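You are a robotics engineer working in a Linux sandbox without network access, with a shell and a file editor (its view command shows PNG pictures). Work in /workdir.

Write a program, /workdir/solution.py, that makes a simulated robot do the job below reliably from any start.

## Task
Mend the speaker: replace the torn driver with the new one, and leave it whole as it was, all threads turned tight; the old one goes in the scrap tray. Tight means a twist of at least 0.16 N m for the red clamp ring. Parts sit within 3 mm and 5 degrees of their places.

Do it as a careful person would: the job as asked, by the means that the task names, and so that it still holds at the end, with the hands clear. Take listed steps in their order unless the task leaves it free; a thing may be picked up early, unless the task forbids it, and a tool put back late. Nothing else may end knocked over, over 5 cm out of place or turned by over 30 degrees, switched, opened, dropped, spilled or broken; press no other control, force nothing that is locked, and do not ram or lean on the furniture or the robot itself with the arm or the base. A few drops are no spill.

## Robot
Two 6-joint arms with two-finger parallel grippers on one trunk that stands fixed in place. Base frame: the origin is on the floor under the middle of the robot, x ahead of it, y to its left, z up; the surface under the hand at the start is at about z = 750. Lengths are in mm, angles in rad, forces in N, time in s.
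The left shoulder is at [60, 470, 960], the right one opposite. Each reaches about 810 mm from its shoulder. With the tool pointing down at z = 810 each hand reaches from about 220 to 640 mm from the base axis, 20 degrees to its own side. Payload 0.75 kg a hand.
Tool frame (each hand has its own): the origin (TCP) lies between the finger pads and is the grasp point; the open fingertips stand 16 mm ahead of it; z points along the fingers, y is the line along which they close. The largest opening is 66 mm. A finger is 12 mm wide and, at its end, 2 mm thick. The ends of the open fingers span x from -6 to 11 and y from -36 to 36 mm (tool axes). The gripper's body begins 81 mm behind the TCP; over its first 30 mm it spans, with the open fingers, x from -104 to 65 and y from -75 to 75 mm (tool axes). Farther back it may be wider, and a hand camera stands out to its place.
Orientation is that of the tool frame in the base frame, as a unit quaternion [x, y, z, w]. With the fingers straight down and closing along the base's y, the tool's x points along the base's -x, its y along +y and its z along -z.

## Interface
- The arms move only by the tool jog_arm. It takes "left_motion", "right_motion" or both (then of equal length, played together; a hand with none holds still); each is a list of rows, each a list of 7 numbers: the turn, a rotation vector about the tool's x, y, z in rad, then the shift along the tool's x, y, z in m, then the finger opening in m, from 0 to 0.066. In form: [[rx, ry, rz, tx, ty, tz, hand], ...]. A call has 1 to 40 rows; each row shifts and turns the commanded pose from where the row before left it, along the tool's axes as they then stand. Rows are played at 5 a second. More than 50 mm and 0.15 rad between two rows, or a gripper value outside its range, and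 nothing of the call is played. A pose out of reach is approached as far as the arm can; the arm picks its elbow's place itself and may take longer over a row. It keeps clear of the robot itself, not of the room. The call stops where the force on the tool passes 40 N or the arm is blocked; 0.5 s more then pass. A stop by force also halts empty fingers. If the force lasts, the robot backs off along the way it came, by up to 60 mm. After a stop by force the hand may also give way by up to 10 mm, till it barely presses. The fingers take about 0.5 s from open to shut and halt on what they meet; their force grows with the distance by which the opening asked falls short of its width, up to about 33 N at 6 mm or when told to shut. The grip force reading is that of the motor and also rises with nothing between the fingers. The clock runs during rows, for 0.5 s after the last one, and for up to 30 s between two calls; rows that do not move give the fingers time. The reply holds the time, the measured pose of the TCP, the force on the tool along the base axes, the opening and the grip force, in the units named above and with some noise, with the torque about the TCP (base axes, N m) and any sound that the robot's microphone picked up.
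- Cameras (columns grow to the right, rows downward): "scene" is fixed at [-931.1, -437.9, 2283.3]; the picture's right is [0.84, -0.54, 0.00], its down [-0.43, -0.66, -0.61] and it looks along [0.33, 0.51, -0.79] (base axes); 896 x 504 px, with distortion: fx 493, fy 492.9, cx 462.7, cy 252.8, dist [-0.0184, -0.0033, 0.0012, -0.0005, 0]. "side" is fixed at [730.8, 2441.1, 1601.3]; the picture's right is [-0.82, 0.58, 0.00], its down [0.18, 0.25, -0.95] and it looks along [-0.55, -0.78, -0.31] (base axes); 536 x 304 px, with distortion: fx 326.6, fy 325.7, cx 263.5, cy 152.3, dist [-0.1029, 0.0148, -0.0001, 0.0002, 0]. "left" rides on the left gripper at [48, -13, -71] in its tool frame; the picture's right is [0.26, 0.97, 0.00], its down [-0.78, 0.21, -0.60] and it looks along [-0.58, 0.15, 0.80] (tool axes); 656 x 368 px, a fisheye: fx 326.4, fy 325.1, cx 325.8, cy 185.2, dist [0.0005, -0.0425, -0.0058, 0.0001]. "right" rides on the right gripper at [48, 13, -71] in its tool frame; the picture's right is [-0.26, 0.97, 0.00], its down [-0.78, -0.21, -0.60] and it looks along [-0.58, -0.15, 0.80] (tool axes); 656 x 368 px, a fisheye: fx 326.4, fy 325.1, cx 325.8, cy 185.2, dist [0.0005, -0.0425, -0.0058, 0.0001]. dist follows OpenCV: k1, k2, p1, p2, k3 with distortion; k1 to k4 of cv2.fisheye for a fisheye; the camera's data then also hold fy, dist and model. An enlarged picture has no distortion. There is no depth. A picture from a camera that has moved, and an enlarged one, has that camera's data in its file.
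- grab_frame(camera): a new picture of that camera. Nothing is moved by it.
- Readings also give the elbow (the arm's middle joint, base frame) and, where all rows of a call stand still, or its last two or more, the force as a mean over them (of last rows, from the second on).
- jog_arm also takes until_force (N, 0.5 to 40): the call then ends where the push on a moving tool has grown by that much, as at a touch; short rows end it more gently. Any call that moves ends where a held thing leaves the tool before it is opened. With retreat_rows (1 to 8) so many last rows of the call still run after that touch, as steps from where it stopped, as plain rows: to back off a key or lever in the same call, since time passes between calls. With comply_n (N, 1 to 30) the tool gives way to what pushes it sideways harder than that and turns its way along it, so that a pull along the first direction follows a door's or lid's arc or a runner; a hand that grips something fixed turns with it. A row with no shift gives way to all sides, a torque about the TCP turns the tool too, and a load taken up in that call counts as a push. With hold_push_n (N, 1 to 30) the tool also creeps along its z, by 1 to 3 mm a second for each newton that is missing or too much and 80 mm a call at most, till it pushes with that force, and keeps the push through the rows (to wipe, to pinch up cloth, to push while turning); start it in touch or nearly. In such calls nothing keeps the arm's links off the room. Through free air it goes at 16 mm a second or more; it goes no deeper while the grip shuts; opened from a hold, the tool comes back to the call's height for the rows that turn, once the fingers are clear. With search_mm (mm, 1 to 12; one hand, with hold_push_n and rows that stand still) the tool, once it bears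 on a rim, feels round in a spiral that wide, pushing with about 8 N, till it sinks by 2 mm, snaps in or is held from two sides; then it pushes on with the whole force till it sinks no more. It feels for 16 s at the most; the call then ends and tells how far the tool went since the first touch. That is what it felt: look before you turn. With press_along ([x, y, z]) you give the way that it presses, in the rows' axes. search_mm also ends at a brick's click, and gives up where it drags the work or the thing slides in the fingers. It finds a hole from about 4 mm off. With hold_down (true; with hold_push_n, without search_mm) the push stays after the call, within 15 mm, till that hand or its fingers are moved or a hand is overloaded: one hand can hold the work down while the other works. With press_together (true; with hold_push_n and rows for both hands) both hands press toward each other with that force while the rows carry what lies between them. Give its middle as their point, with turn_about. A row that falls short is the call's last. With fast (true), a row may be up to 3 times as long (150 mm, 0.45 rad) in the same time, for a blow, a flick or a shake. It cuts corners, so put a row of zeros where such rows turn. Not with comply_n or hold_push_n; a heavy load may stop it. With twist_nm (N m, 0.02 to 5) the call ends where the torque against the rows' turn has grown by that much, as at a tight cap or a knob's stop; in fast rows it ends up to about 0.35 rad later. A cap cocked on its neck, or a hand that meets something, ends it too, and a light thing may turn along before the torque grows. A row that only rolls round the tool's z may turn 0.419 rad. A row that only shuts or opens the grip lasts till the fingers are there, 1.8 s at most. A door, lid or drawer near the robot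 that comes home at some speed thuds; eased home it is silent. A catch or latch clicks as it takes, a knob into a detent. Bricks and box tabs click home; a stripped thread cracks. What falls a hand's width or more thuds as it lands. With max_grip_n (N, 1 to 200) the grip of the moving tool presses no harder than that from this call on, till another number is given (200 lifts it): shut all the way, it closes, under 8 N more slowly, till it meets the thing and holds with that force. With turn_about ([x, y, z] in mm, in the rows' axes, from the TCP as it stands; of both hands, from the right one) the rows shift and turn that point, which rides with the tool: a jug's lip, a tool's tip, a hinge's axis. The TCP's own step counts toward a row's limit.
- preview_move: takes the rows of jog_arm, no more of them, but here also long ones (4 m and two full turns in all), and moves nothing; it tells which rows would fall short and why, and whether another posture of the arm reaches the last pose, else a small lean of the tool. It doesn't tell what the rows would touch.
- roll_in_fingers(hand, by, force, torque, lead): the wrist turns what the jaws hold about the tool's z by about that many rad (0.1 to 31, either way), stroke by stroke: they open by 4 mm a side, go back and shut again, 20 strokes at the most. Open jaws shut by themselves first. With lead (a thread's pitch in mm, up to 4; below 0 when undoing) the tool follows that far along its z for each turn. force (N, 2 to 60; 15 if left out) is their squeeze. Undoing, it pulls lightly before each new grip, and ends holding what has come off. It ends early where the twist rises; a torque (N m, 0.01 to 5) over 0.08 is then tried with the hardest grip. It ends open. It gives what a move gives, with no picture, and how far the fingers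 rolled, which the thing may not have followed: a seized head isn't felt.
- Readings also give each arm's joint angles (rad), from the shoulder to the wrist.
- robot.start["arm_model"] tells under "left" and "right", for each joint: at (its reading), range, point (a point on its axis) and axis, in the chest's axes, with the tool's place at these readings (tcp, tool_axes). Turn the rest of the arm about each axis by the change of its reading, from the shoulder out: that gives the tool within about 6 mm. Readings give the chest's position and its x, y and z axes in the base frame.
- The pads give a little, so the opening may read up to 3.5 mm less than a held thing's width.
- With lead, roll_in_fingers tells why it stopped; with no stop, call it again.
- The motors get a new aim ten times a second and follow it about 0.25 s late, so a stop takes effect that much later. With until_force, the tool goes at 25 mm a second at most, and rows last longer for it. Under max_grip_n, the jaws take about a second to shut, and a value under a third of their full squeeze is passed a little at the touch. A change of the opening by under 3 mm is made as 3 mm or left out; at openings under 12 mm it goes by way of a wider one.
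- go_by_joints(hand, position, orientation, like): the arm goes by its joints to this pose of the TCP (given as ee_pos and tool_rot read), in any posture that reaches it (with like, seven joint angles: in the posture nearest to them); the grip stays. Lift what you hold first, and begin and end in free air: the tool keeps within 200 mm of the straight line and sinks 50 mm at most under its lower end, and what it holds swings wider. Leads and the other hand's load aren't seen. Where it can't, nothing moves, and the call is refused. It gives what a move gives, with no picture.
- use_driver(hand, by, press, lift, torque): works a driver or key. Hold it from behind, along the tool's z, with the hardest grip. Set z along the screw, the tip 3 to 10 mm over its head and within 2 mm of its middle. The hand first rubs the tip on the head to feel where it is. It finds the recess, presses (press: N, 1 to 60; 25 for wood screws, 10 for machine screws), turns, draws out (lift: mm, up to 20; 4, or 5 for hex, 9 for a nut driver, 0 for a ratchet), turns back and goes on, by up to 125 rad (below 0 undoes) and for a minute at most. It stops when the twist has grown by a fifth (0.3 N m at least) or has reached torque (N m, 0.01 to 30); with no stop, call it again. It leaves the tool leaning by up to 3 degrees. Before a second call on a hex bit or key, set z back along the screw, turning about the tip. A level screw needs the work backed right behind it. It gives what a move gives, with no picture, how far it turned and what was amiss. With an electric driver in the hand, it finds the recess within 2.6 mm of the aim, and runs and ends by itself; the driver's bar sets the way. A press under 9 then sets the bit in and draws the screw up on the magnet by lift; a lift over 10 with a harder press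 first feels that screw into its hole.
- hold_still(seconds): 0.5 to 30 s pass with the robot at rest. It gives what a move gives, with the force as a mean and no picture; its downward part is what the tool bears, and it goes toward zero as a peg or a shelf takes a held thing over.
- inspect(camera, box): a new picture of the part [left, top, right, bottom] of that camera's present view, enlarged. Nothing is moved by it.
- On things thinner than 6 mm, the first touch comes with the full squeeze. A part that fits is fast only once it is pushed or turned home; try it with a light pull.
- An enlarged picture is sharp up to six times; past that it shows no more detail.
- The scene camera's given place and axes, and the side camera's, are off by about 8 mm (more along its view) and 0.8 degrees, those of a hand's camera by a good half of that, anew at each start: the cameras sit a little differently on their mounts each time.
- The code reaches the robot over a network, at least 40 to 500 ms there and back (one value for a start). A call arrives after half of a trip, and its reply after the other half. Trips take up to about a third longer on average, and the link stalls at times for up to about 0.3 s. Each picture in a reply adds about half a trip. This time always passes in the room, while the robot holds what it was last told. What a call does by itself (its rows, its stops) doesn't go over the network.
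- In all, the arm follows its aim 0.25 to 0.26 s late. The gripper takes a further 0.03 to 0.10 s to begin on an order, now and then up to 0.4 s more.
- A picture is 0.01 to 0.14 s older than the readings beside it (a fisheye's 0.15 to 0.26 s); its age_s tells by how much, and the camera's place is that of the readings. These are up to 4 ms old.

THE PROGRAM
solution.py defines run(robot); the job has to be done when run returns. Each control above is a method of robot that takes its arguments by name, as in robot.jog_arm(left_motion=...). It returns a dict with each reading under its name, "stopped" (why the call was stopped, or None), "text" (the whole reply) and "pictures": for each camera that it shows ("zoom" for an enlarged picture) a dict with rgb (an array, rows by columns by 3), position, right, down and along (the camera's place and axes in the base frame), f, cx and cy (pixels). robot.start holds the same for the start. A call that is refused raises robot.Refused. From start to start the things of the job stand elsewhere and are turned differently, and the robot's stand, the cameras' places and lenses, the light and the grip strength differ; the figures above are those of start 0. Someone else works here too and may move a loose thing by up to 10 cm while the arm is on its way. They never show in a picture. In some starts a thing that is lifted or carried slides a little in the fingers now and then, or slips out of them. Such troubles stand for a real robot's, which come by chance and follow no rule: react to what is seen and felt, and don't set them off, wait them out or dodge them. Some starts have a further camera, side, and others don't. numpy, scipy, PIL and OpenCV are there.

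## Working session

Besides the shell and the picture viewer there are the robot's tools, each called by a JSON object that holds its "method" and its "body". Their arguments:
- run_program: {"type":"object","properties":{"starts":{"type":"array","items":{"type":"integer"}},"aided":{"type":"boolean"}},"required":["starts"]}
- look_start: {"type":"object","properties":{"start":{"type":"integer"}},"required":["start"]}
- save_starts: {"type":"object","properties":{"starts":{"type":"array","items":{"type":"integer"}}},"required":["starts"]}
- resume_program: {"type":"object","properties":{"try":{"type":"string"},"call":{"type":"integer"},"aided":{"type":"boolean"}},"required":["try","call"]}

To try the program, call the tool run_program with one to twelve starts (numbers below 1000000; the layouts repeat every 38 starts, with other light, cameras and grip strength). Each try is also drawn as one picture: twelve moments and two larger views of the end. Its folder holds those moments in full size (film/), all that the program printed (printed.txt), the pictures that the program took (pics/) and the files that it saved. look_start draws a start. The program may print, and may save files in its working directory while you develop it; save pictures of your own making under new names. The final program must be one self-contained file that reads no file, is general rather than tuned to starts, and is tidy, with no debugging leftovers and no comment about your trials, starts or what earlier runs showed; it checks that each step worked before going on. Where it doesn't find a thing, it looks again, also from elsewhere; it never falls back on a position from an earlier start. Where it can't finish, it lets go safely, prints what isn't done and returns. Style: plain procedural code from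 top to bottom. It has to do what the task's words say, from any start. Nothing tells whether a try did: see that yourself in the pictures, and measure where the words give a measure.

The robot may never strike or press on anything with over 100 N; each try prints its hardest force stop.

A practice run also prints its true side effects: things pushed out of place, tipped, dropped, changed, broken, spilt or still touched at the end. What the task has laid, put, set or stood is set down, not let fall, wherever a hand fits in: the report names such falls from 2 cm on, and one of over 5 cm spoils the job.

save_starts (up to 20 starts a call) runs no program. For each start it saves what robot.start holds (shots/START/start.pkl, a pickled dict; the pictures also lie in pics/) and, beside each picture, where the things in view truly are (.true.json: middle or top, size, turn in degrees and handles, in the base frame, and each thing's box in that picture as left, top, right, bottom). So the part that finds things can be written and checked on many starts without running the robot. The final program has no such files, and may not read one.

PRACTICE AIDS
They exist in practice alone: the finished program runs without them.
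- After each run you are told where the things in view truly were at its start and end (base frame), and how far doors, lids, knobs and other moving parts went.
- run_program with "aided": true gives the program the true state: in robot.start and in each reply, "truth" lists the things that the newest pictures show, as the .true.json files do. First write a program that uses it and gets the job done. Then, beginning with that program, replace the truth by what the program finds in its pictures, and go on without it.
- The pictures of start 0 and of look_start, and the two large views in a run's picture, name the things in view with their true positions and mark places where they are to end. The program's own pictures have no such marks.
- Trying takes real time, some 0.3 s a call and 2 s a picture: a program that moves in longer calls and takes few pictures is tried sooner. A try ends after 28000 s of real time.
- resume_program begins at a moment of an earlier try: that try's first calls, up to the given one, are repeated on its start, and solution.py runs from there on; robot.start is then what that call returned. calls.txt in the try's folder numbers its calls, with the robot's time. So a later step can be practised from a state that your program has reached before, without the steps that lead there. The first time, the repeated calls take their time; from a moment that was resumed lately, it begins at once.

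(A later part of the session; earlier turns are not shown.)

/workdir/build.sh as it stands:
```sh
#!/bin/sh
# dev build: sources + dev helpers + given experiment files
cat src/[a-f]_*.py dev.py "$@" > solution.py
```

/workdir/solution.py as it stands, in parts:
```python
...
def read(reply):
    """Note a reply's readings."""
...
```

```bash
cd /workdir && cat src/d_find.py
```

```text
# ---------------------------------------------------------------- the things

HALF = {"speaker": (60, 30), "housing": (60, 30), "grille": (60, 30), "tray": (50, 40),
        "ring": (23, 23), "old driver": (18, 18), "new driver": (18, 18)}
HEIGHT = {"speaker": 56, "housing": 30, "grille": 26, "tray": 22, "ring": 18.5, "old driver": 24, "new driver": 24}
WIDTH = {"speaker": 59.5, "housing": 59.5, "grille": 59, "ring": 44, "old driver": 34.5, "new driver": 34.5,
         "magnet": 23}                   # as they read in the fingers
ROUND = ("ring", "old driver", "new driver")
BOSS = -22.0                             # the threaded boss lies this far along the housing
SEAT = {"new driver": ("housing", shift(BOSS, 0, 19)),  # what takes a part, and where the part's top lies from its top
        "ring": ("housing", shift(BOSS, 0, 21.5)),
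        "grille": ("housing", shift(0, 0, 26)),
        "old driver": ("tray", shift(0, 0, 6))}
AREA = (250, 650, -460, 360)             # the part of the table that is searched: x from, to, y from, to


def seat_of(name):
    host, seat = SEAT[name]
    return PLACE[host] @ seat


def middle_of(name, T):
    return upright(*put(T, [0, 0, -HEIGHT[name] / 2]), yaw_of(T))


def held(hand):
    """The pose of what a hand holds."""
    return where(hand) @ ARM[hand]["grasp"]


def outline(name, viewer):
    """The edges of a thing's top face as they show from a viewer's place."""
    if name == "ring":
        return np.vstack([circle(22.8, (-1, 1, 0)), circle(15.8, (1, -1, 0))])
    if name in ROUND:
        near = np.linalg.norm(viewer) < 215
        return np.vstack([circle(17.95 if near else 12.5, (-1, 0, 0)), circle(15.9, (0.33, 0.33, 0.33))])
    if name == "tray":
        return rectangle(50, 40, (-1, 0, 0), trim=8)
    edges = rectangle(60, 30, (-1, 0, 0))
    if name == "housing":
        in_front = ((viewer - edges[:, :3]) * edges[:, 6:9]).sum(1) > 0
        edges[:, 9:] = np.where(in_front[:, None], (-0.7, -0.3, 0), (-1, 1, 0))
        rays = (viewer - edges[:, :3]) / max(viewer[2], 30)
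        passes = [np.hypot(*(edges[:, :2] + z * rays[:, :2] - [BOSS, 0]).T) for z in (10, 22)]
        edges = edges[np.minimum(*passes) > 24]
    return edges


def clear_of(edges, viewer, radius, top, foot):
    """Those edges that show neither before nor behind a drum."""
    steps = np.linspace(-40, 40, 41)[:, None, None] / np.linalg.norm(viewer)
    x, y, z = (edges[:, :3] + steps * (viewer - edges[:, :3])).T
    return edges[~((np.hypot(x, y) < radius + 1) & (z < top + 1) & (z > foot - 1)).any(1)]


def facing(viewer):
    """How squarely a round part's top faces a viewer; below 0, its foot does."""
    return (viewer[2] + 9) / np.linalg.norm(viewer)


def underside(name, viewer):
    """The edges of a round part's faces as they show from below."""
    if name == "ring":
        return np.vstack([circle(23.2, (-1, 1, 0), 60, -18.5), circle(18.8, (1, -1, 0), 60, -18.5)])
    flange = clear_of(circle(18, (-1, 0, 0), 70, -9.5), viewer, 12.2, -9.5, -24)
    return np.vstack([flange, circle(11.5, (-1, 0, 0), 50, -24)])


def side_outline(name, viewer):
    """The edges of a round part as they show from any side: a driver's flange and magnet, or the ring's wall."""
    if facing(viewer) < -0.68:
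        return underside(name, viewer)
    colour = (-1, 1, 0) if name == "ring" else (-1, 0.7, 0)
    drums = ((22.9, 0, -18.5),) if name == "ring" else ((18, 0, -9.5), (12.2, -9.5, -24))
    parts = [outline(name, viewer)[60:]] if facing(viewer) > (0.68 if name == "ring" else 0.26) else []
    for radius, top, foot in drums:
        edges = []
        for z, cap in ((top, 1), (foot, -1)):
            rim = circle(radius, colour, int(3 * radius), z)
            rim = rim[(((viewer - rim[:, :3]) * rim[:, 6:9]).sum(1) > 0) != (cap * (viewer[2] - z) > 0)]
            rim[:, 8] = cap
            edges.append(rim)
        for side in (1, -1):
            angle = np.arctan2(viewer[1], viewer[0]) + side * np.arccos(min(1, radius / np.hypot(*viewer[:2])))
            out = np.array([np.cos(angle), np.sin(angle), 0])
            edges.append(straight(radius * out + top * UP, radius * out + foot * UP, out, colour, 1.5))
        edges = np.vstack(edges)
        for other in [drum for drum in drums if drum[0] != radius]:
            edges = clear_of(edges, viewer, *other)
        parts.append(edges)
    return np.vstack(parts)


def corners(name):
    """Points round a thing's top and foot."""
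    a, b = HALF[name]
    rim = circle(a, UP, 16)[:, :3] if name in ROUND else rectangle(a, b, UP, trim=0)[::4, :3]
    rim = rim if name in ROUND else np.vstack([rim, [[x, y, 0] for x in (a, -a) for y in (b, -b)]])
    return np.vstack([rim, rim - HEIGHT[name] * UP])


def colours_at(picture, pose, points):
    """The colours at those of a thing's points that show."""
    uv = pixels(picture, put(pose, points))[None]
    return sample(picture["soft"], uv)[~unseen(picture, uv)]


def tint(picture, pose, edges):
    """The median colour along an outline."""
    colours = colours_at(picture, pose, edges[:, :3])
    return np.median(colours, axis=0) + 1 if len(colours) else np.ones(3)


def right_colour(picture, name, pose):
    if name == "ring":
        return reddish(tint(picture, pose, circle(19.3, UP)))
    if name in ROUND:
        cone, surround, rim = [tint(picture, pose, circle(r, UP, z=z)) for r, z in ((9, -2), (14.5, 0), (17, 0))]
        yellow = cone[2] / cone[0] < 0.5 * rim[2] / rim[0]
        return cone[0] > 1.2 * surround[0] and yellow == (name == "new driver")
    if name == "tray":
        red, green, _ = tint(picture, pose, circle(22, UP))
        return red > 1.5 * green
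    red, green, _ = tint(picture, pose, rectangle(58, 28, UP))
    darkest, brightest = (0.0, 0.75) if name == "housing" else (0.55, 1.6)
    return 0.7 * green < red < 1.5 * green and darkest < green / picture["mat"] < brightest


def wrong_way_round(picture, pose):
    """Whether the plain end of the housing shows where its boss should be."""
    plain = tint(picture, pose, rectangle(58, 28, UP))
    disc = np.vstack([circle(radius, UP, 24)[:, :3] for radius in (11, 13.5, 16, 18.5)])
    ends = [colours_at(picture, pose, disc + [x, 0, 0]) for x in (-24, 24)]
    boss, port = [np.minimum(np.abs(end - plain).max(1) / plain.max(), 0.5).sum() / max(len(end), 1) for end in ends]
    return port > boss


def genuine(picture, name, pose):
    """Whether a box's top is even and the mat shows round it, unlike the leaflet and its pictures."""
    if name in ROUND:
        return True
    a, b = HALF[name]
    around = rectangle(a + 25, b + 25, UP)[:, :3] - HEIGHT[name] * UP
    patch = np.vstack([circle(radius, UP, 17)[:, :3] for radius in (3, 5.5, 8)])
    patches = [colours_at(picture, pose, patch + [x, y, 0]) for x in (-42, -14, 14, 42) for y in (-14, 14)]
    greys = [colours[:, 1].mean() for colours in patches if len(colours) > 40] or [1]
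    even = name in ("housing", "tray") or min(greys) > 0.55 * max(*greys, 0.9 * picture["mat"])
    return even and teal(colours_at(picture, pose, around)).sum() > 0.2 * len(around)


def plan_view(picture, z):
    """A grid of points at this height over the table, and their pixels."""
    grid = np.mgrid[AREA[0]:AREA[1]:2, AREA[2]:AREA[3]:2, z:z + 1][..., 0].transpose(1, 2, 0)
    return grid, pixels(picture, put(inv(eye(picture)), grid.reshape(-1, 3))).reshape(*grid.shape[:2], 2)


def peaks(score, grid, guess, within):
    """The cells at which a score peaks near a guess, the best first."""
    near = guess is None or np.linalg.norm(grid[..., :2] - guess[:2, 3], axis=2) < within
    cells = np.argwhere((score == cv2.dilate(score, np.ones((5, 5)))) & (score > 0.15) & near)
    return sorted(map(tuple, cells), key=lambda cell: -score[cell])


def proposals(picture, name, z, guess, within):
    """The likeliest poses of a thing whose top lies at this height."""
    grid, uv = plan_view(picture, z)
    dx, dy = np.gradient(sample(picture["soft"], uv), axis=(0, 1))
    blur = 0.6 if name in ROUND else 1.2
    cos, sin, total = [cv2.GaussianBlur(a.sum(2), (0, 0), blur)
                       for a in (dx * dx - dy * dy, 2 * dx * dy, dx * dx + dy * dy)]
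    weight = (~unseen(picture, uv) / (total + 20)).astype(np.float32)
    edges = outline(name, 1000 * UP)
    yaws = [0.0] if name in ROUND else np.arange(-np.pi, 0, np.pi / 45)
    scores = []
    for yaw in yaws:
        cells = tuple(np.round(put(upright(0, 0, 0, yaw), edges[:, :3])[:, :2] / 2 + 35).astype(int).T)
        angle = 2 * (np.arctan2(edges[:, 7], edges[:, 6]) + yaw)
        score = 0
        for field, values in ((cos, np.cos(angle)), (sin, np.sin(angle))):
            kernel = np.zeros((71, 71), np.float32)
            np.add.at(kernel, cells, values / len(edges))
            score = score + cv2.filter2D(field * weight, -1, kernel, borderType=cv2.BORDER_CONSTANT)
        scores.append(score)
    turn = np.argmax(scores, axis=0)
    return [upright(*grid[cell], yaws[turn[cell]]) for cell in peaks(np.max(scores, axis=0), grid, guess, within)[:8]]


def match(picture, name, guess, doubt):
    """Fit a thing near a guessed pose. The result's "place" is its pose in the base frame."""
    camera, best = eye(picture), None
    doubt = [*doubt[:5], 1e-4 if name in ROUND else doubt[5]]
    for reaches in ((1.5, 1, 0.8), (3, 2, 1.2, 0.8)) if name in ROUND else ((2, 1.5, 1, 0.7), (7, 4, 2, 1, 0.7)):
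        result = fit(picture, inv(camera) @ guess, lambda viewer: outline(name, viewer), reaches, doubt,
                     1.5 if name == "housing" else 2.5)
        result["place"] = camera @ result["pose"]
        least = 0.45 if name in ROUND or result["match"] < 0.7 else 0.2
        if result["shown"] < least or not right_colour(picture, name, result["pose"]):
            result["match"] = 0.0
        best = result if best is None or result["match"] > best["match"] + 0.03 else best
        if best["match"] > 0.93:
            break
    return best


def calibrated(hand):
    return sum(sight["hand"] == hand for sight in ROBOT["sightings"]) >= 3


def taken_by_twin(name, T):
    """Whether the like of a thing is known to be at this pose."""
    twins = [(other, place) for other, place in PLACE.items() if other != name and HALF[other] == HALF[name]]
    return any(distance(middle_of(other, place), middle_of(name, T)) < 1.4 * HALF[name][1]
               and abs(place[2, 3] - T[2, 3]) < 15 + 15 * lies(T) for other, place in twins)


def suits(picture, name, colours):
    """Which colours can be those of a round part: red for the ring, less teal than the mat for a driver."""
    if name == "ring":
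        return reddish(colours)
    return (colours[..., 0] > (picture["hue"] + 0.13) * colours[..., 1]) & ~reddish(colours)


def odd_places(picture, name, guess, within):
    """Groups of neighbouring places at which something else than the mat shows, down on it or up on another thing."""
    heights = cv2.resize(relief(name), None, fx=2, fy=2, interpolation=cv2.INTER_NEAREST)
    around = cv2.dilate(np.uint8(heights == 0), np.ones((25, 25))) > 0
    for floor, likely in ((0, around & (heights < 12)), (32, cv2.dilate(heights, np.ones((7, 7))) > 20)):
        grid, uv = plan_view(picture, MAT + floor + 15)
        window, share = (21, 0.22) if name == "ring" else (9, 0.4)
        likely &= cv2.blur(np.float32(suits(picture, name, sample(picture["soft"], uv))), (window, window)) > share
        likely &= ~unseen(picture, uv) & (np.linalg.norm(grid - eye(picture)[:3, 3], axis=2) < 400)
        places = grid[likely & (guess is None or np.linalg.norm(grid[..., :2] - guess[:2, 3], axis=2) < within)]
        for tile in np.unique(places // 50, axis=0):
            yield places[(places // 50 == tile).all(1)]


def stances(picture, name, places):
    """The likeliest poses of a round part that lies in any way at one of these places."""
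    view, middle, scored = inv(eye(picture)), places.mean(0), []
    slides = (pixels(picture, put(view, places)) - pixels(picture, put(view, middle)))[:, None]
    across = 1.8 * picture["f"] / np.linalg.norm(put(view, middle))
    for heading, tilt in [*product(np.arange(18) * np.pi / 9, (0.35, 0.75, 1.17, 1.5)), (0, np.pi)]:
        T = view @ on_side(middle, heading, tilt) @ shift(0, 0, 10)
        edges = side_outline(name, inv(T)[:3, 3])[::3]
        uv, _, normal = project(picture, T, edges)
        inside, outside = [sample(picture["soft"], uv + slides + side * across * normal) for side in (-1, 1)]
        scores = np.tanh(((outside - inside) * edges[:, 9:]).sum(2) / (0.1 * picture["mat"])).mean(1)
        scored.append((scores.max(), on_side(places[scores.argmax()], heading, tilt) @ shift(0, 0, 10)))
    return [T for score, T in sorted(scored[:-1], key=lambda pair: -pair[0])[:8] + scored[-1:] if score > 0.35]


def ends_sorted(picture, T, guess):
    """A fallen ring's pose, turned over if need be: its bore is narrower at the top than at the foot."""
    over = T @ shift(0, 0, -HEIGHT["ring"]) @ frame(rot([0, np.pi, 0]))
    view = inv(eye(picture))
    if abs(facing(inv(view @ T)[:3, 3])) < 0.2:
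        return over if guess is not None and guess[:3, 2] @ T[:3, 2] < 0 else T
    near, far = (T, over) if facing(inv(view @ T)[:3, 3]) > 0 else (over, T)
    bands = [sample(picture["soft"], pixels(picture, put(view @ near, circle(radius, UP)[:, :3]))[None])
             for radius in (14.3, 17.2, 20.3)]
    narrow, wide = np.median(np.abs(np.diff(bands, axis=0)).sum(3), axis=(1, 2))
    return near if narrow > wide else far


def detect_fallen(picture, name, guess, within):
    """Find a round part however it has come to lie."""
    def tried(start):
        result = fit(picture, inv(camera) @ start, lambda viewer: side_outline(name, viewer), (3.5, 2, 1.3, 1),
                     [8, 8, 8, 0.3, 0.3, 1e-4], 1.5)
        T = camera @ result["pose"]
        T = ends_sorted(picture, T, guess) if name == "ring" else T
        result["place"] = on_side(T[:3, 3], axis_heading(T), tilt_of(T))
        core = corners(name) * ([0.85, 0.85, 0.8] if name == "ring" else [0.6, 0.6, 0.7])
        least = 0.6 if guess is not None and distance(guess, T) < 10 else 0.7
        sure = result["match"] > least and result["shown"] > 0.7
        rests = -12 < put(T, corners(name))[:, 2].min() - MAT < 45
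        sure = sure and rests and suits(picture, name, colours_at(picture, result["pose"], core)).mean() > 0.6
        return [result] if sure and not taken_by_twin(name, T) else []

    camera = eye(picture)
    results = [] if guess is None else tried(guess)
    if not results or results[0]["match"] < 0.85:
        for places in odd_places(picture, name, guess, within):
            results += [result for start in stances(picture, name, places) for result in tried(start)]
    return max(results, key=lambda r: (r["match"] - 0.5) * r["shown"] * len(r["outline"]) ** 0.3, default=None)


def detect(picture, name, guess=None, within=np.inf):
    """Find a standing thing in a picture, within some distance of a guess."""
    rough = not calibrated(picture["hand"])
    doubt = [20, 20, 20, 0.1, 0.1, 0.1] if rough else [10, 10, 4, 0.008, 0.008, 0.1]
    if picture.get("partly"):
        doubt[2:5] = 0.1, 0.002, 0.002
    if name in ROBOT["fallen"]:
        doubt[2:5] = 10, 0.15, 0.15
    heights = [MAT + HEIGHT[name]]
    perched = [heights[0] + up for up in (16, 32, 48) if name in ROBOT["fallen"]]
    for z in [] if guess is None else [guess[2, 3]] + perched:
        heights += [z] if np.abs(z - np.array(heights)).min() > 8 else []

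    def tried(start):
        result = match(picture, name, start, doubt)
        place = result["place"]
        off = abs(place[2, 3] - start[2, 3]) > (40 if rough else 12)
        off = off or tilt_of(place) > 0.2 + 2 * doubt[3] * (not rough)
        if guess is not None and distance(guess, place) < 25:
            sure = result["match"] > 0.5 if start is guess else result["match"] > 0.65 and result["shown"] > 0.45
        else:
            sure = result["match"] > (0.8 if name in ROUND else 0.85) and result["shown"] > 0.65
            sure = sure and genuine(picture, name, result["pose"])
        return [result] if sure and not off and not taken_by_twin(name, place) else []

    results = [] if guess is None or lies(guess) else tried(guess)
    if not results or results[0]["match"] < 0.85:
        starts = [start for z in heights for start in proposals(picture, name, z, guess, within)]
        results += [result for start in starts for result in tried(start)]
    best = max(results, key=lambda r: r["match"] * r["shown"] ** 0.3, default=None)
    if best and guess is not None:
        turn = wrap(yaw_of(guess) - yaw_of(best["place"]))
        if name == "housing" and abs(np.sin(turn)) > 0.5:
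            turn = np.pi * wrong_way_round(picture, best["pose"])
        elif name not in ROUND:
            turn = np.pi * (abs(turn) > np.pi / 2)
        best["pose"], best["place"] = [best[key] @ upright(0, 0, 0, turn) for key in ("pose", "place")]
    if name in ROBOT["fallen"] and name in ROUND and not (best and best["match"] > 0.85 and not lies(best["place"])):
        best = detect_fallen(picture, name, guess, within) or best
    if best and not (name in ROBOT["fallen"] and lies(best["place"])):
        best["place"] = level(best["place"])
    return best


def lies_on(name, host):
    """Whether a thing lies on or in another."""
    x, y, _ = np.abs(gap_between(PLACE[host], PLACE[name])[:3])
    return name != host and x < HALF[host][0] and y < HALF[host][1] and PLACE[name][2, 3] > PLACE[host][2, 3]


def riders_of(host):
    return [name for name in PLACE if host in ("housing", "tray") and host in PLACE and lies_on(name, host)]


def note(name, T):
    """Note a thing's place; what lies on it goes with it."""
    for rider in riders_of(name):
        PLACE[rider] = T @ inv(PLACE[name]) @ PLACE[rider]
    PLACE[name] = T


def has_moved(name, before):
    x_axis, _, z_axis, position = np.linalg.norm(PLACE[name] - before, axis=0)
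    return position > 15 or (z_axis > 0.3 if name in ROUND else x_axis > 0.15)


def see(hand, name, picture=None, within=20):
    """Take a picture from where the hand is and note a standing thing's place. Tells how well it showed."""
    picture = picture or photo(hand)
    arm = ARM[hand]
    if arm["holds"]:
        picture = dict(picture, hidden=picture["hidden"].copy(), partly=True)
        cover(picture, put(inv(arm["mount"]) @ arm["grasp"], corners(arm["holds"])))
    result = detect(picture, name, PLACE[name], within)
    if result:
        note(name, result["place"])
    return result["match"] if result else 0.0


def hole_field(viewer):
    """The border of the grille's holes, as far as they can be told apart from a viewer's place."""
    edges = rectangle(55, 25, (-1, 0, 0))
    ranges = np.linalg.norm(viewer - edges[:, :3], axis=1)
    long_sides = (np.abs(edges[:, 7]) > 0.5) & (ranges < max(125, ranges.min() + 40))
    return edges[long_sides | (viewer[2] > 0.0036 * ranges ** 2)]


def perforation(picture, T):
    """A picture that is bright where the grille at this pose has holes; from near, they are plainer than its edges."""
    def filled(image, size):
        return cv2.morphologyEx(image, cv2.MORPH_CLOSE, cv2.getStructuringElement(cv2.MORPH_ELLIPSE, (size, size)))

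    green, size = picture["soft"][..., 1] + 5, int(600 / np.clip((inv(T) @ eye(picture))[2, 3], 40, 120)) | 1
    field = filled(np.clip(1 - green / filled(green, 2 * size + 1), 0.05, 0.2), size)
    return dict(picture, soft=cv2.GaussianBlur(np.dstack([1000 * field] * 3), (0, 0), 1.2), mat=np.inf)


def see_held(hand, picture=None):
    """Measure how the held thing sits in the fingers, in which it may have slid. Tells whether it showed."""
    arm, T, picture = ARM[hand], where(hand), picture or photo(hand)
    camera, perforated = eye(picture), arm["holds"] in ("speaker", "grille")
    slides = [(x, z, tilt) for tilt in (0, -0.2, 0.2) for z in (0, 4) for x in (0, -4, 4)]
    if perforated:
        picture = perforation(picture, held(hand))
        slides += [*product([0], (8, 12, 16, 20), (0, -0.15, 0.15)), *product([0], [0], (-0.4, 0.4)),
                   *product(range(-55, 56, 10), [0], [0])]
    best, score = None, 0.68 if perforated else 0.55
    for x, z, tilt in slides:
        start = T @ shift(0, 0, 14) @ frame(rot([0, tilt, 0])) @ shift(0, 0, -14) @ arm["grasp"]
        start = shift(*x * np.cross(UP, T[:3, 1]) - z * UP) @ start
        if perforated:
            result = fit(picture, inv(camera) @ start, hole_field, (5, 3, 2, 1.2), [6, 6, 6, 0.05, 0.05, 0.02], 8)
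        else:
            result = match(picture, arm["holds"], start, [6, 6, 6, 0.02, 0.02, 0.02])
        grasp = inv(T) @ camera @ result["pose"]
        slid = np.linalg.norm(grasp[:3, 3] - arm["grasp"][:3, 3])
        merit = result["match"] - (0.007 * min(slid, 16) if perforated else 0.015 * slid)
        grazing = perforated and inv(result["pose"])[2, 3] < 48
        if merit > score and abs(grasp[1, 3]) < 1.4 and not grazing:
            best, score = grasp, merit
        if score > (0.93 if perforated else 0.82):
            break
    if best is not None:
        arm["grasp"] = best
    return best is not None


def viewpoint(hand, name, heading, lean=0.0, away=None):
    """A pose from which the hand's camera has a thing in plain view, leaning as far as the reach asks."""
    away = away or (175 if name in ROUND else 200)
    radial = bearing(hand, PLACE[name])
    for extra in np.arange(0, 0.9, 0.1):
        T = tool((0, 0, 0), heading + np.clip(2 * extra - 0.4, 0, 0.8) * wrap(radial - heading), min(lean + extra, 0.6))
        camera = PLACE[name][:3, 3] - (away + 150 * extra) * T[:3, :3] @ [-0.46, 0.11 * SIDE[hand], 0.88]
        T[:3, 3] = camera - T[:3, :3] @ MOUNT[hand][:3, 3]
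        if easy(hand, aloft(T)):
            return aloft(T)
    return None


def look_at(hand, name, heading=None):
    """Go and look at a thing. Tells whether it showed."""
    T = viewpoint(hand, name, bearing(hand, PLACE[name]) if heading is None else heading)
    if T is None:
        return False
    park(OTHER[hand])
    travel(hand, T)
    return see(hand, name, None, 130)


# Overview poses for the left hand (x, y, z, heading, lean); the right hand's are mirrored.
OVERVIEWS = [(295, 200, 1050, -0.3, 0), (365, 180, 1040, -0.3, 0), (435, 190, 1020, -0.3, 0),
             (330, 100, 960, -0.3, 0.1), (400, 300, 950, -1.2, 0.2), (300, 280, 950, 0, 0),
             (440, 130, 940, -0.6, 0), (460, 300, 940, 0, 0), (380, 240, 940, 0.3, 0)]


def overviews(count=len(OVERVIEWS)):
    """Pictures of the mat from one pose after the other."""
    for first in range(0, count, 3):
        for hand in HANDS:
            if not ARM[hand]["holds"]:
                park(OTHER[hand])
                for x, y, z, heading, lean in OVERVIEWS[first:first + 3]:
                    travel(hand, tool((x, SIDE[hand] * y, z), SIDE[hand] * heading, lean))
                    yield photo(hand)


def locate(name, pictures=()):
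    """Find a thing anywhere on the mat: in these pictures, else in new ones."""
    def sightings(pictures):
        results = [(picture, detect(picture, name, PLACE.get(name))) for picture in pictures]
        return [(calibrated(picture["hand"]),
                 result["match"] ** 4 * result["shown"] / np.linalg.norm(result["pose"][:3, 3]),
                 result["match"], eye(picture)[:3, 3], result["place"]) for picture, result in results if result]

    found = sightings(pictures)
    for picture in () if found else overviews():
        found += sightings([picture])
        if found and found[-1][2] > 0.8:
            break
    if not found and name in ROBOT["fallen"]:
        raise RuntimeError("the %s is nowhere to be seen" % name)
    if not found:
        ROBOT["fallen"].add(name)
        return locate(name)
    exact, _, _, camera, place = max(found, key=lambda sighting: sighting[:2])
    if lies(place):
        return note(name, place)
    top = MAT + HEIGHT[name]
    if exact and place[2, 3] > top + 13:
        top = place[2, 3]
    x, y, _ = camera + (place[:3, 3] - camera) * ((top - camera[2]) / (place[2, 3] - camera[2]) if exact else 1)
    note(name, upright(x, y, top, yaw_of(place)))


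def look_for(name):
    """Find a thing that may have moved: from several sides of its last place, else anywhere."""
    def shows():
        near, far = nearest_first(PLACE[name])
        across = wrap(2 * (axis_heading(PLACE[name]) - bearing(near, PLACE[name]))) / 2
        endways = np.clip(across, -1, 1) if lies(PLACE[name]) else 0
        return any(look_at(hand, name, bearing(hand, PLACE[name]) + turn)
                   for hand, turn in ((near, endways), (near, 1.1), (near, -1.1), (far, 0)))

    if not shows():
        locate(name)
        shows()


def look_round(hand):
    """Look at the closed speaker from several sides to learn an arm's faults. Gives the pictures."""
    pictures, spot = [], None
    views = [(0, 0.1, 240), (0.9, 0.1, 200), (-0.9, 0.1, 200), (0, 0.35, 190), (-0.4, -0.1, 170), (0.4, 0.2, 260),
             (-0.5, 0.3, 230), (0.5, 0, 180)]
    park(OTHER[hand])
    for turn, lean, away in views:
        T = viewpoint(hand, "speaker", bearing(hand, PLACE["speaker"]) + turn, lean, away)
        if T is None:
            continue
        travel(hand, T)
        picture = photo(hand)
        result = detect(picture, "speaker", PLACE["speaker"], 130)
        if result is None or result["match"] < 0.8 or result["shown"] < 0.6:
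            continue
        if spot is None or distance(result["place"], spot_pose(spot)) > 8 + 12 / len(pictures):
            spot = np.r_[result["place"][:2, 3], yaw_of(result["place"])]
        add_sighting(picture, result, spot)
        adjust()
        PLACE["speaker"] = spot_pose(spot)
        pictures.append(picture)
        if sum(sight["spot"] is spot for sight in ROBOT["sightings"]) == 5:
            break
    return pictures


def calibrate():
    """Calibrate both arms, and one against the other, on the closed speaker. Gives the pictures."""
    pictures, spots = [], {}
    for hand in nearest_first(PLACE["speaker"]):
        new = look_round(hand)
        pictures += new
        spots.update({hand: ROBOT["sightings"][-1]["spot"]} if new else {})
    if not any(map(calibrated, HANDS)) or not spots:
        raise Mishap("the cameras cannot make out the speaker")
    hand, first, last = next(iter(spots)), *[list(spots.values())[k] for k in (0, -1)]
    PLACE["speaker"] = spot_pose(first)
    if has_moved("speaker", spot_pose(last)):   # either the arms are that far apart, or the speaker was moved meanwhile
        if not look_at(hand, "speaker") or distance(PLACE["speaker"], spot_pose(first)) > 8:
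            locate("speaker")
            raise Mishap("the speaker has moved")
    for sight in ROBOT["sightings"]:
        sight["spot"] = last if sight["spot"] is first else sight["spot"]
    adjust()
    PLACE["speaker"] = spot_pose(last)
    return pictures


def survey():
    """Calibrate the arms, find the things and map the bare mat."""
    for hand in HANDS:
        find_mount(develop(ROBOT["lens"][hand], hand, fingers=False))
    pictures = list(overviews(3))
    locate("speaker", pictures)
    pictures += calibrate()
    ROBOT["home"] = PLACE["speaker"]
    locate("new driver", pictures[:6])
    locate("tray", pictures[:6])
    map_mat(pictures)
```

```bash
cd /workdir && cat src/[a-f]_*.py > solution.py && python -c "import ast;ast.parse(open('solution.py').read())" && mkdir -p old/src_ctx11 && cp src/*.py old/src_ctx11/
```

```text
(no output)
```

{"method": "run_program", "body": {"starts": [125,126,127,128,129,130,131,132,133,134,135,136]}}

```text
start 125: the program ran to its end; ended at 907 s after 390 calls; force stops 0; side effects: none; picture: runs/053_start125/film.png
truly, at the start (base frame, mm): black speaker housing middle [449.0, 76.0, 777.0], turned -142.0 degrees; new driver middle [344.0, 227.0, 769.0], turned 70.0 degrees; grey speaker grille middle [449.0, 76.0, 800.0], turned -142.0 degrees; scrap top [417.0, -208.0, 761.0], turned -89.0 degrees; scrap tray middle [417.0, -208.0, 768.0], turned -89.0 degrees; teal kit board middle [443.0, 2.0, 758.0], turned -89.0 degrees; leaflet middle [739.0, -15.0, 883.0], turned -90.0 degrees
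truly, at the end (base frame, mm): black speaker housing middle [449.0, 75.0, 777.0], turned -143.0 degrees; grey speaker grille middle [449.0, 75.0, 800.0], turned -143.0 degrees; torn driver middle [419.0, -206.0, 773.0], turned -134.0 degrees; scrap top [417.0, -208.0, 761.0], turned -89.0 degrees; scrap tray middle [417.0, -208.0, 768.0], turned -89.0 degrees; teal kit board middle [443.0, 2.0, 758.0], turned -89.0 degrees; yellow cloth middle [704.0, 422.0, 772.0], its own corners [[594.0, 391.0, 751.0], [718.0, 385.0, 751.0], [748.0, 502.0, 751.0], [675.0, 368.0, 772.0]], 18% lying open
truly, parts that move: spares box lid flap turns from 90 (shut) to 0 (open) degrees: 0 at the start, 0 to 0 on the way, 0 at the end; spares box lid turns from 90 (shut) to 0 (open) degrees: -0 at the start, -0 to -0 on the way, -0 at the end
The speaker is mended.

start 126: the program ran to its end; ended at 846 s after 435 calls; force stops 0; side effects: none; picture: runs/053_start126/film.png
truly, at the start (base frame, mm): black speaker housing middle [493.0, 68.0, 777.0], turned -147.0 degrees; new driver middle [327.0, 108.0, 769.0], turned 83.0 degrees; grey speaker grille middle [493.0, 68.0, 800.0], turned -147.0 degrees; scrap top [417.0, -212.0, 761.0], turned -89.0 degrees; scrap tray middle [417.0, -212.0, 768.0], turned -89.0 degrees; teal kit board middle [445.0, -2.0, 758.0], turned -89.0 degrees; leaflet middle [720.0, -11.0, 883.0], turned -90.0 degrees
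truly, at the end (base frame, mm): black speaker housing middle [494.0, 68.0, 777.0], turned -147.0 degrees; grey speaker grille middle [494.0, 68.0, 800.0], turned -147.0 degrees; torn driver middle [418.0, -211.0, 773.0], turned -104.0 degrees; scrap top [417.0, -212.0, 761.0], turned -89.0 degrees; scrap tray middle [417.0, -212.0, 768.0], turned -89.0 degrees; teal kit board middle [445.0, -2.0, 758.0], turned -89.0 degrees; yellow cloth middle [704.0, 422.0, 772.0], its own corners [[594.0, 391.0, 751.0], [718.0, 385.0, 751.0], [748.0, 502.0, 751.0], [675.0, 368.0, 772.0]], 18% lying open
Once more: the hand came down on something
The speaker is mended.

start 127: the program ran to its end; ended at 847 s after 452 calls; force stops 0; side effects: none; picture: runs/053_start127/film.png
truly, at the start (base frame, mm): black speaker housing middle [494.0, 101.0, 777.0], turned -125.0 degrees; new driver middle [396.0, 193.0, 769.0], turned -168.0 degrees; grey speaker grille middle [494.0, 101.0, 800.0], turned -125.0 degrees; scrap top [413.0, -225.0, 761.0], turned -88.0 degrees; scrap tray middle [413.0, -225.0, 768.0], turned -88.0 degrees; teal kit board middle [437.0, -14.0, 758.0], turned -88.0 degrees; leaflet middle [726.0, -3.0, 883.0], turned -90.0 degrees
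truly, at the end (base frame, mm): black speaker housing middle [495.0, 100.0, 777.0], turned -125.0 degrees; grey speaker grille middle [495.0, 100.0, 800.0], turned -125.0 degrees; torn driver middle [415.0, -222.0, 773.0], turned -101.0 degrees; scrap top [413.0, -224.0, 761.0], turned -88.0 degrees; scrap tray middle [413.0, -224.0, 768.0], turned -88.0 degrees; teal kit board middle [437.0, -14.0, 758.0], turned -88.0 degrees; yellow cloth middle [704.0, 422.0, 772.0], its own corners [[594.0, 391.0, 751.0], [717.0, 386.0, 751.0], [748.0, 503.0, 751.0], [675.0, 368.0, 772.0]], 18% lying open
Once more: the ring does not come loose
Once more: the new driver is not where it was
Once more: the new driver has moved
The speaker is mended.

start 128: the program ran to its end; ended at 865 s after 449 calls; force stops 0; side effects: none; picture: runs/053_start128/film.png
truly, at the start (base frame, mm): black speaker housing middle [454.0, 36.0, 777.0], turned -124.0 degrees; new driver middle [501.0, 167.0, 769.0], turned 164.0 degrees; grey speaker grille middle [454.0, 36.0, 800.0], turned -124.0 degrees; scrap top [403.0, -215.0, 761.0], turned -92.0 degrees; scrap tray middle [403.0, -215.0, 768.0], turned -92.0 degrees; teal kit board middle [439.0, -6.0, 758.0], turned -92.0 degrees
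truly, at the end (base frame, mm): black speaker housing middle [453.0, 37.0, 777.0], turned -124.0 degrees; grey speaker grille middle [453.0, 37.0, 800.0], turned -125.0 degrees; torn driver middle [405.0, -214.0, 773.0], turned -81.0 degrees; scrap tray middle [404.0, -215.0, 768.0], turned -92.0 degrees; teal kit board middle [439.0, -6.0, 758.0], turned -92.0 degrees; yellow cloth middle [704.0, 422.0, 772.0], its own corners [[594.0, 391.0, 751.0], [717.0, 386.0, 751.0], [748.0, 503.0, 751.0], [675.0, 368.0, 772.0]], 18% lying open
Once more: the old driver slipped out of the fingers
Once more: the grip has loosened the grille
The speaker is mended.

start 129: the program ran to its end; ended at 978 s after 466 calls; force stops 0; side effects: none; picture: runs/053_start129/film.png
truly, at the start (base frame, mm): black speaker housing middle [388.0, -17.0, 777.0], turned -113.0 degrees; new driver middle [346.0, 178.0, 769.0], turned 126.0 degrees; grey speaker grille middle [388.0, -17.0, 800.0], turned -113.0 degrees; scrap top [396.0, -215.0, 761.0], turned -91.0 degrees; teal kit board middle [430.0, -5.0, 758.0], turned -91.0 degrees; scrap tray middle [396.0, -215.0, 768.0], turned -91.0 degrees; leaflet middle [722.0, -21.0, 883.0], turned -91.0 degrees
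truly, at the end (base frame, mm): black speaker housing middle [389.0, -16.0, 777.0], turned -113.0 degrees; grey speaker grille middle [389.0, -16.0, 800.0], turned -113.0 degrees; torn driver middle [400.0, -212.0, 773.0], turned -82.0 degrees; scrap top [396.0, -215.0, 761.0], turned -91.0 degrees; scrap tray middle [396.0, -215.0, 768.0], turned -91.0 degrees; teal kit board middle [430.0, -5.0, 758.0], turned -91.0 degrees; yellow cloth middle [704.0, 422.0, 772.0], its own corners [[594.0, 391.0, 751.0], [718.0, 385.0, 751.0], [748.0, 502.0, 751.0], [675.0, 368.0, 772.0]], 18% lying open
Once more: the new driver is not where it was
Once more: the new driver has moved
The speaker is mended.

start 130: the program ran to its end; ended at 821 s after 436 calls; force stops 0; side effects: none; picture: runs/053_start130/film.png
truly, at the start (base frame, mm): black speaker housing middle [355.0, -15.0, 777.0], turned -121.0 degrees; new driver middle [358.0, 199.0, 769.0], turned 62.0 degrees; grey speaker grille middle [355.0, -15.0, 800.0], turned -121.0 degrees; scrap top [408.0, -222.0, 761.0], turned -89.0 degrees; scrap tray middle [408.0, -222.0, 768.0], turned -89.0 degrees; teal kit board middle [433.0, -11.0, 758.0], turned -89.0 degrees; leaflet middle [725.0, -7.0, 883.0], turned -88.0 degrees
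truly, at the end (base frame, mm): black speaker housing middle [354.0, -13.0, 777.0], turned -121.0 degrees; grey speaker grille middle [354.0, -13.0, 800.0], turned -121.0 degrees; torn driver middle [410.0, -220.0, 773.0], turned -106.0 degrees; scrap top [408.0, -222.0, 761.0], turned -89.0 degrees; scrap tray middle [408.0, -222.0, 768.0], turned -89.0 degrees; teal kit board middle [433.0, -11.0, 758.0], turned -89.0 degrees; yellow cloth middle [704.0, 422.0, 772.0], its own corners [[594.0, 391.0, 751.0], [718.0, 385.0, 751.0], [748.0, 502.0, 751.0], [675.0, 368.0, 772.0]], 18% lying open
The speaker is mended.

start 131: the program ran to its end; ended at 832 s after 446 calls; force stops 0; side effects: none; picture: runs/053_start131/film.png
truly, at the start (base frame, mm): black speaker housing middle [360.0, -42.0, 777.0], turned -117.0 degrees; new driver middle [344.0, 197.0, 769.0], turned 104.0 degrees; grey speaker grille middle [360.0, -42.0, 800.0], turned -117.0 degrees; scrap top [414.0, -212.0, 761.0], turned -89.0 degrees; scrap tray middle [414.0, -212.0, 768.0], turned -89.0 degrees; teal kit board middle [442.0, -2.0, 758.0], turned -89.0 degrees; leaflet middle [726.0, -23.0, 883.0], turned -90.0 degrees
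truly, at the end (base frame, mm): black speaker housing middle [361.0, -41.0, 777.0], turned -116.0 degrees; new driver middle [370.0, -21.0, 794.0], turned 71.0 degrees; grey speaker grille middle [361.0, -41.0, 800.0], turned -116.0 degrees; torn driver middle [414.0, -212.0, 773.0], turned -110.0 degrees; scrap top [415.0, -212.0, 761.0], turned -89.0 degrees; scrap tray middle [415.0, -212.0, 768.0], turned -89.0 degrees; teal kit board middle [442.0, -2.0, 758.0], turned -89.0 degrees; yellow cloth middle [704.0, 422.0, 772.0], its own corners [[594.0, 391.0, 751.0], [718.0, 385.0, 751.0], [748.0, 502.0, 751.0], [675.0, 368.0, 772.0]], 18% lying open
Once more: the new driver is not where it was
Once more: the new driver has moved
The speaker is mended.

start 132: the program ran to its end; ended at 819 s after 414 calls; force stops 0; side effects: none; picture: runs/053_start132/film.png
truly, at the start (base frame, mm): black speaker housing middle [388.0, 45.0, 777.0], turned -71.0 degrees; new driver middle [455.0, 211.0, 769.0], turned 51.0 degrees; grey speaker grille middle [388.0, 45.0, 800.0], turned -71.0 degrees; scrap top [418.0, -215.0, 761.0], turned -90.0 degrees; scrap tray middle [418.0, -215.0, 768.0], turned -90.0 degrees; teal kit board middle [448.0, -5.0, 758.0], turned -90.0 degrees; leaflet middle [724.0, -3.0, 883.0], turned -91.0 degrees; yellow cloth middle [704.0, 422.0, 772.0], its own corners [[594.0, 391.0, 751.0], [718.0, 385.0, 751.0], [748.0, 502.0, 751.0], [675.0, 368.0, 772.0]], 18% lying open
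truly, at the end (base frame, mm): black speaker housing middle [389.0, 44.0, 777.0], turned -72.0 degrees; grey speaker grille middle [389.0, 44.0, 800.0], turned -72.0 degrees; torn driver middle [421.0, -213.0, 773.0], turned -76.0 degrees; scrap top [418.0, -215.0, 761.0], turned -90.0 degrees; scrap tray middle [418.0, -215.0, 768.0], turned -90.0 degrees; teal kit board middle [448.0, -5.0, 758.0], turned -90.0 degrees; yellow cloth middle [704.0, 422.0, 772.0], its own corners [[594.0, 391.0, 751.0], [718.0, 385.0, 751.0], [748.0, 502.0, 751.0], [675.0, 368.0, 772.0]], 18% lying open
truly, parts that move: spares box lid flap turns from 90 (shut) to 0 (open) degrees: 0 at the start, 0 to 0 on the way, 0 at the end; spares box lid turns from 90 (shut) to 0 (open) degrees: -0 at the start, -0 to -0 on the way, -0 at the end
The speaker is mended.

start 133: the program ran to its end; ended at 922 s after 433 calls; force stops 0; side effects: none; picture: runs/053_start133/film.png
truly, at the start (base frame, mm): black speaker housing middle [393.0, 69.0, 777.0], turned -125.0 degrees; new driver middle [375.0, -40.0, 769.0], turned 24.0 degrees; grey speaker grille middle [393.0, 69.0, 800.0], turned -125.0 degrees; scrap top [410.0, -211.0, 761.0], turned -90.0 degrees; scrap tray middle [410.0, -211.0, 768.0], turned -90.0 degrees; teal kit board middle [440.0, -1.0, 758.0], turned -90.0 degrees
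truly, at the end (base frame, mm): black speaker housing middle [393.0, 68.0, 777.0], turned -125.0 degrees; grey speaker grille middle [393.0, 68.0, 800.0], turned -125.0 degrees; torn driver middle [412.0, -208.0, 773.0], turned -127.0 degrees; scrap top [410.0, -210.0, 761.0], turned -90.0 degrees; scrap tray middle [410.0, -210.0, 768.0], turned -90.0 degrees; teal kit board middle [440.0, -1.0, 758.0], turned -90.0 degrees; yellow cloth middle [704.0, 422.0, 772.0], its own corners [[594.0, 391.0, 751.0], [718.0, 385.0, 751.0], [748.0, 502.0, 751.0], [675.0, 368.0, 772.0]], 18% lying open
The speaker is mended.

start 134: the program ran to its end; ended at 903 s after 416 calls; force stops 0; side effects: none; picture: runs/053_start134/film.png
truly, at the start (base frame, mm): black speaker housing middle [469.0, -47.0, 777.0], turned -126.0 degrees; new driver middle [375.0, 197.0, 769.0], turned 90.0 degrees; grey speaker grille middle [469.0, -47.0, 800.0], turned -126.0 degrees; scrap top [408.0, -207.0, 761.0], turned -89.0 degrees; teal kit board middle [435.0, 4.0, 758.0], turned -89.0 degrees; scrap tray middle [408.0, -207.0, 768.0], turned -89.0 degrees; leaflet middle [715.0, -9.0, 883.0], turned -91.0 degrees
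truly, at the end (base frame, mm): black speaker housing middle [469.0, -48.0, 777.0], turned -126.0 degrees; grey speaker grille middle [469.0, -48.0, 800.0], turned -126.0 degrees; torn driver middle [407.0, -207.0, 773.0], turned -124.0 degrees; scrap top [408.0, -206.0, 761.0], turned -89.0 degrees; scrap tray middle [408.0, -206.0, 768.0], turned -89.0 degrees; teal kit board middle [435.0, 4.0, 758.0], turned -89.0 degrees; yellow cloth middle [704.0, 422.0, 772.0], its own corners [[594.0, 391.0, 751.0], [718.0, 385.0, 751.0], [748.0, 502.0, 751.0], [675.0, 368.0, 772.0]], 18% lying open
truly, parts that move: spares box lid turns from 90 (shut) to 0 (open) degrees: -0 at the start, -0 to -0 on the way, -0 at the end
The speaker is mended.

start 135: the program ran to its end; ended at 842 s after 448 calls; force stops 0; side effects: none; picture: runs/053_start135/film.png
truly, at the start (base frame, mm): black speaker housing middle [464.0, 77.0, 777.0], turned -49.0 degrees; new driver middle [364.0, -50.0, 769.0], turned 9.0 degrees; grey speaker grille middle [464.0, 77.0, 800.0], turned -49.0 degrees; scrap top [407.0, -206.0, 761.0], turned -90.0 degrees; scrap tray middle [407.0, -206.0, 768.0], turned -90.0 degrees; teal kit board middle [436.0, 5.0, 758.0], turned -90.0 degrees
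truly, at the end (base frame, mm): black speaker housing middle [464.0, 76.0, 777.0], turned -49.0 degrees; new driver middle [449.0, 92.0, 794.0], turned 82.0 degrees; grey speaker grille middle [464.0, 76.0, 800.0], turned -48.0 degrees; torn driver middle [410.0, -206.0, 773.0], turned -55.0 degrees; scrap top [407.0, -206.0, 761.0], turned -90.0 degrees; scrap tray middle [407.0, -206.0, 768.0], turned -90.0 degrees; teal kit board middle [436.0, 4.0, 758.0], turned -90.0 degrees; yellow cloth middle [704.0, 422.0, 772.0], its own corners [[594.0, 391.0, 751.0], [717.0, 386.0, 751.0], [748.0, 503.0, 751.0], [675.0, 368.0, 772.0]], 18% lying open
Once more: the new driver is not where it was
Once more: the new driver has moved
The speaker is mended.

start 136: the program ran to its end; ended at 791 s after 388 calls; force stops 0; side effects: none; picture: runs/053_start136/film.png
truly, at the start (base frame, mm): black speaker housing middle [413.0, 30.0, 777.0], turned -80.0 degrees; new driver middle [328.0, 63.0, 769.0], turned -101.0 degrees; grey speaker grille middle [413.0, 30.0, 800.0], turned -80.0 degrees; scrap top [418.0, -215.0, 761.0], turned -90.0 degrees; scrap tray middle [418.0, -215.0, 768.0], turned -90.0 degrees; teal kit board middle [448.0, -5.0, 758.0], turned -90.0 degrees
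truly, at the end (base frame, mm): black speaker housing middle [410.0, 31.0, 777.0], turned -80.0 degrees; grey speaker grille middle [410.0, 31.0, 800.0], turned -80.0 degrees; torn driver middle [420.0, -215.0, 773.0], turned -105.0 degrees; scrap top [418.0, -215.0, 761.0], turned -90.0 degrees; scrap tray middle [418.0, -215.0, 768.0], turned -90.0 degrees; teal kit board middle [448.0, -5.0, 758.0], turned -90.0 degrees; yellow cloth middle [704.0, 422.0, 772.0], its own corners [[594.0, 391.0, 751.0], [718.0, 385.0, 751.0], [748.0, 502.0, 751.0], [675.0, 368.0, 772.0]], 18% lying open
The speaker is mended.
```

```bash
cd /workdir && ./build.sh y2.py; grep -il "crack" runs/05*/log.txt runs/04*/log.txt runs/039*/log.txt 2>/dev/null | head; cat dev.py | head -80
```

```text
# ---- development helpers
import pickle, traceback
np.set_printoptions(precision=2, suppress=True, linewidth=200)
LOGF = []; REC = []
def say(*a):
    LOGF.append(' '.join(str(x) for x in a))
def truth(name):
    return ROBOT.get('truth', {}).get(name)
def spy(robot):
    class R:
        Refused = robot.Refused
        start = robot.start
        def __getattr__(s, n):
            def f(**k):
                r = getattr(robot, n)(**k); ROBOT['calls'] = ROBOT.get('calls', 0) + 1
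                for t in r.get('truth') or []: ROBOT.setdefault('truth', {})[t['name']] = t
                if 'left_force' in r: REC.append({'call': ROBOT['calls'], 'n': n, 'order': {h: ARM[h]['order'].copy() for h in HANDS}, **{k: v for k, v in r.items() if k not in ('pictures', 'text')}})
                extra = [l for l in r['text'].split('\n') if not l.startswith(('left', 'right', 'chest', 'time', 'taken')) and 'of its own' not in l]
                if extra or r['stopped']: say('   #%d' % ROBOT['calls'], n, r['stopped'], extra)
                return r
            return f
    return R()
def state(tag, h, goal=None):
    r = ROBOT['reply']; T = where(h); a = ARM[h]
    e = '' if goal is None else 'err %s %s' % (T[:3, 3] - goal[:3, 3], np.degrees(rotvec(T[:3, :3] @ goal[:3, :3].T)))
    say('#%d' % ROBOT.get('calls', 0), tag, h[0], T[:3, 3].round(1), e, 'lead', ((a['order'] - a['q']) * 1000).round().astype(int), 'F', r[h + '_force'], 'T', r[h + '_torque'], 'w', r[h + '_finger_gap'], r[h + '_finger_force'])
def tell(*names):
    for n, t in ROBOT.get('truth', {}).items():
        if any(k in n for k in names): say('      ', n, t.get('centre'), t.get('yaw'), 'tilt', t.get('tilt'), t.get('foot_top_z'), t.get('size'))
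def draw(p, res, name, sc=1):
    im = cv2.resize(p['rgb'][:, :, ::-1].copy(), None, fx=sc, fy=sc, interpolation=cv2.INTER_CUBIC)
    for u in (pixels(p, put(res['pose'], res['outline'][:, :3])) + 0.5) * sc - 0.5:
        if abs(u).max() < 5000: cv2.circle(im, (int(u[0] * 16), int(u[1] * 16)), 10, (0, 255, 255), -1, cv2.LINE_AA, 4)
    cv2.imwrite(name, im)
KEEP = []
def keep(tag, p):
    KEEP.append(dict({k: v for k, v in p.items() if k not in ('soft',)}, tag=tag, eye=eye(p), toolpose=where(p['hand']), mount=ARM[p['hand']]['mount'], width=ARM[p['hand']]['width'], truth=dict(ROBOT.get('truth', {})), call=ROBOT.get('calls')))
    return p
def save_state(name):
    pickle.dump((ARM, PLACE, {k: v for k, v in ROBOT.items() if k not in ('robot', 'reply')}), open(name, 'wb'))
def checkpoint():
    save_state('cp%d.pkl' % ROBOT['calls']); say('CHECKPOINT', ROBOT['calls'])
def restore(robot, path):
    A, P, R = pickle.load(open('/workdir/runs/' + path, 'rb')); ARM.update(A); PLACE.update(P); ROBOT.update(R); ROBOT['robot'] = robot
def wrap_run(job):
    def run(robot):
        try:
            job(spy(robot))
        except Exception:
            __builtins__["print"](traceback.format_exc()[-300:]) if isinstance(__builtins__, dict) else __builtins__.print(traceback.format_exc()[-300:]); say(traceback.format_exc())
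        open('log.txt', 'w').write('\n'.join(LOGF) + '\n'); pickle.dump(KEEP, open('keep.pkl', 'wb')); pickle.dump(REC, open('rec.pkl', 'wb')); save_state('state.pkl')
    return run

TRUE_NAME = {'speaker': 'grey speaker grille', 'grille': 'grey speaker grille', 'housing': 'black speaker housing', 'ring': 'red clamp ring', 'old driver': 'torn driver', 'new driver': 'new driver', 'tray': 'scrap tray'}
def versus(name):
    t = truth(TRUE_NAME[name]); T = PLACE.get(name)
    if t is None or T is None: return ''
    T = middle_of(name, T) if lies(T) else T
    return 'true %s top %s yaw %s tilt %s | err %s %.1f' % (t['centre'], t.get('foot_top_z'), t.get('yaw'), t.get('tilt'), T[:2, 3] - t['centre'][:2], np.degrees(wrap(2 * (yaw_of(T) - np.radians(t.get('yaw') or 0))) / 2))
def trace(fname, show=None):
    f = globals()[fname]
    def g(*a, **k):
        r = f(*a, **k)
        if show: show(r, *a, **k)
        return r
    globals()[fname] = g
def brief(x):
    if isinstance(x, np.ndarray) and x.shape == (4, 4): return '[%.1f %.1f %.1f y%.0f]' % (*x[:3, 3], np.degrees(yaw_of(x)))
    if isinstance(x, dict): return '{}'
    if isinstance(x, (list, tuple)): return '(' + ','.join(brief(y) for y in x[:4]) + ')'
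    if isinstance(x, float): return '%.2f' % x
    if isinstance(x, np.ndarray) and x.size > 8: return 'arr'
    return str(x)
DEPTH_ = [0]
def nest(fname):
    f = globals()[fname]
    def g(*a, **k):
        say('#%d t%.0f' % (ROBOT.get('calls', 0), ROBOT.get('reply', {}).get('time', 0)), '>' * (DEPTH_[0] + 1), fname, *[brief(x) for x in a], *['%s=%s' % (n, brief(v)) for n, v in k.items()]); DEPTH_[0] += 1
```

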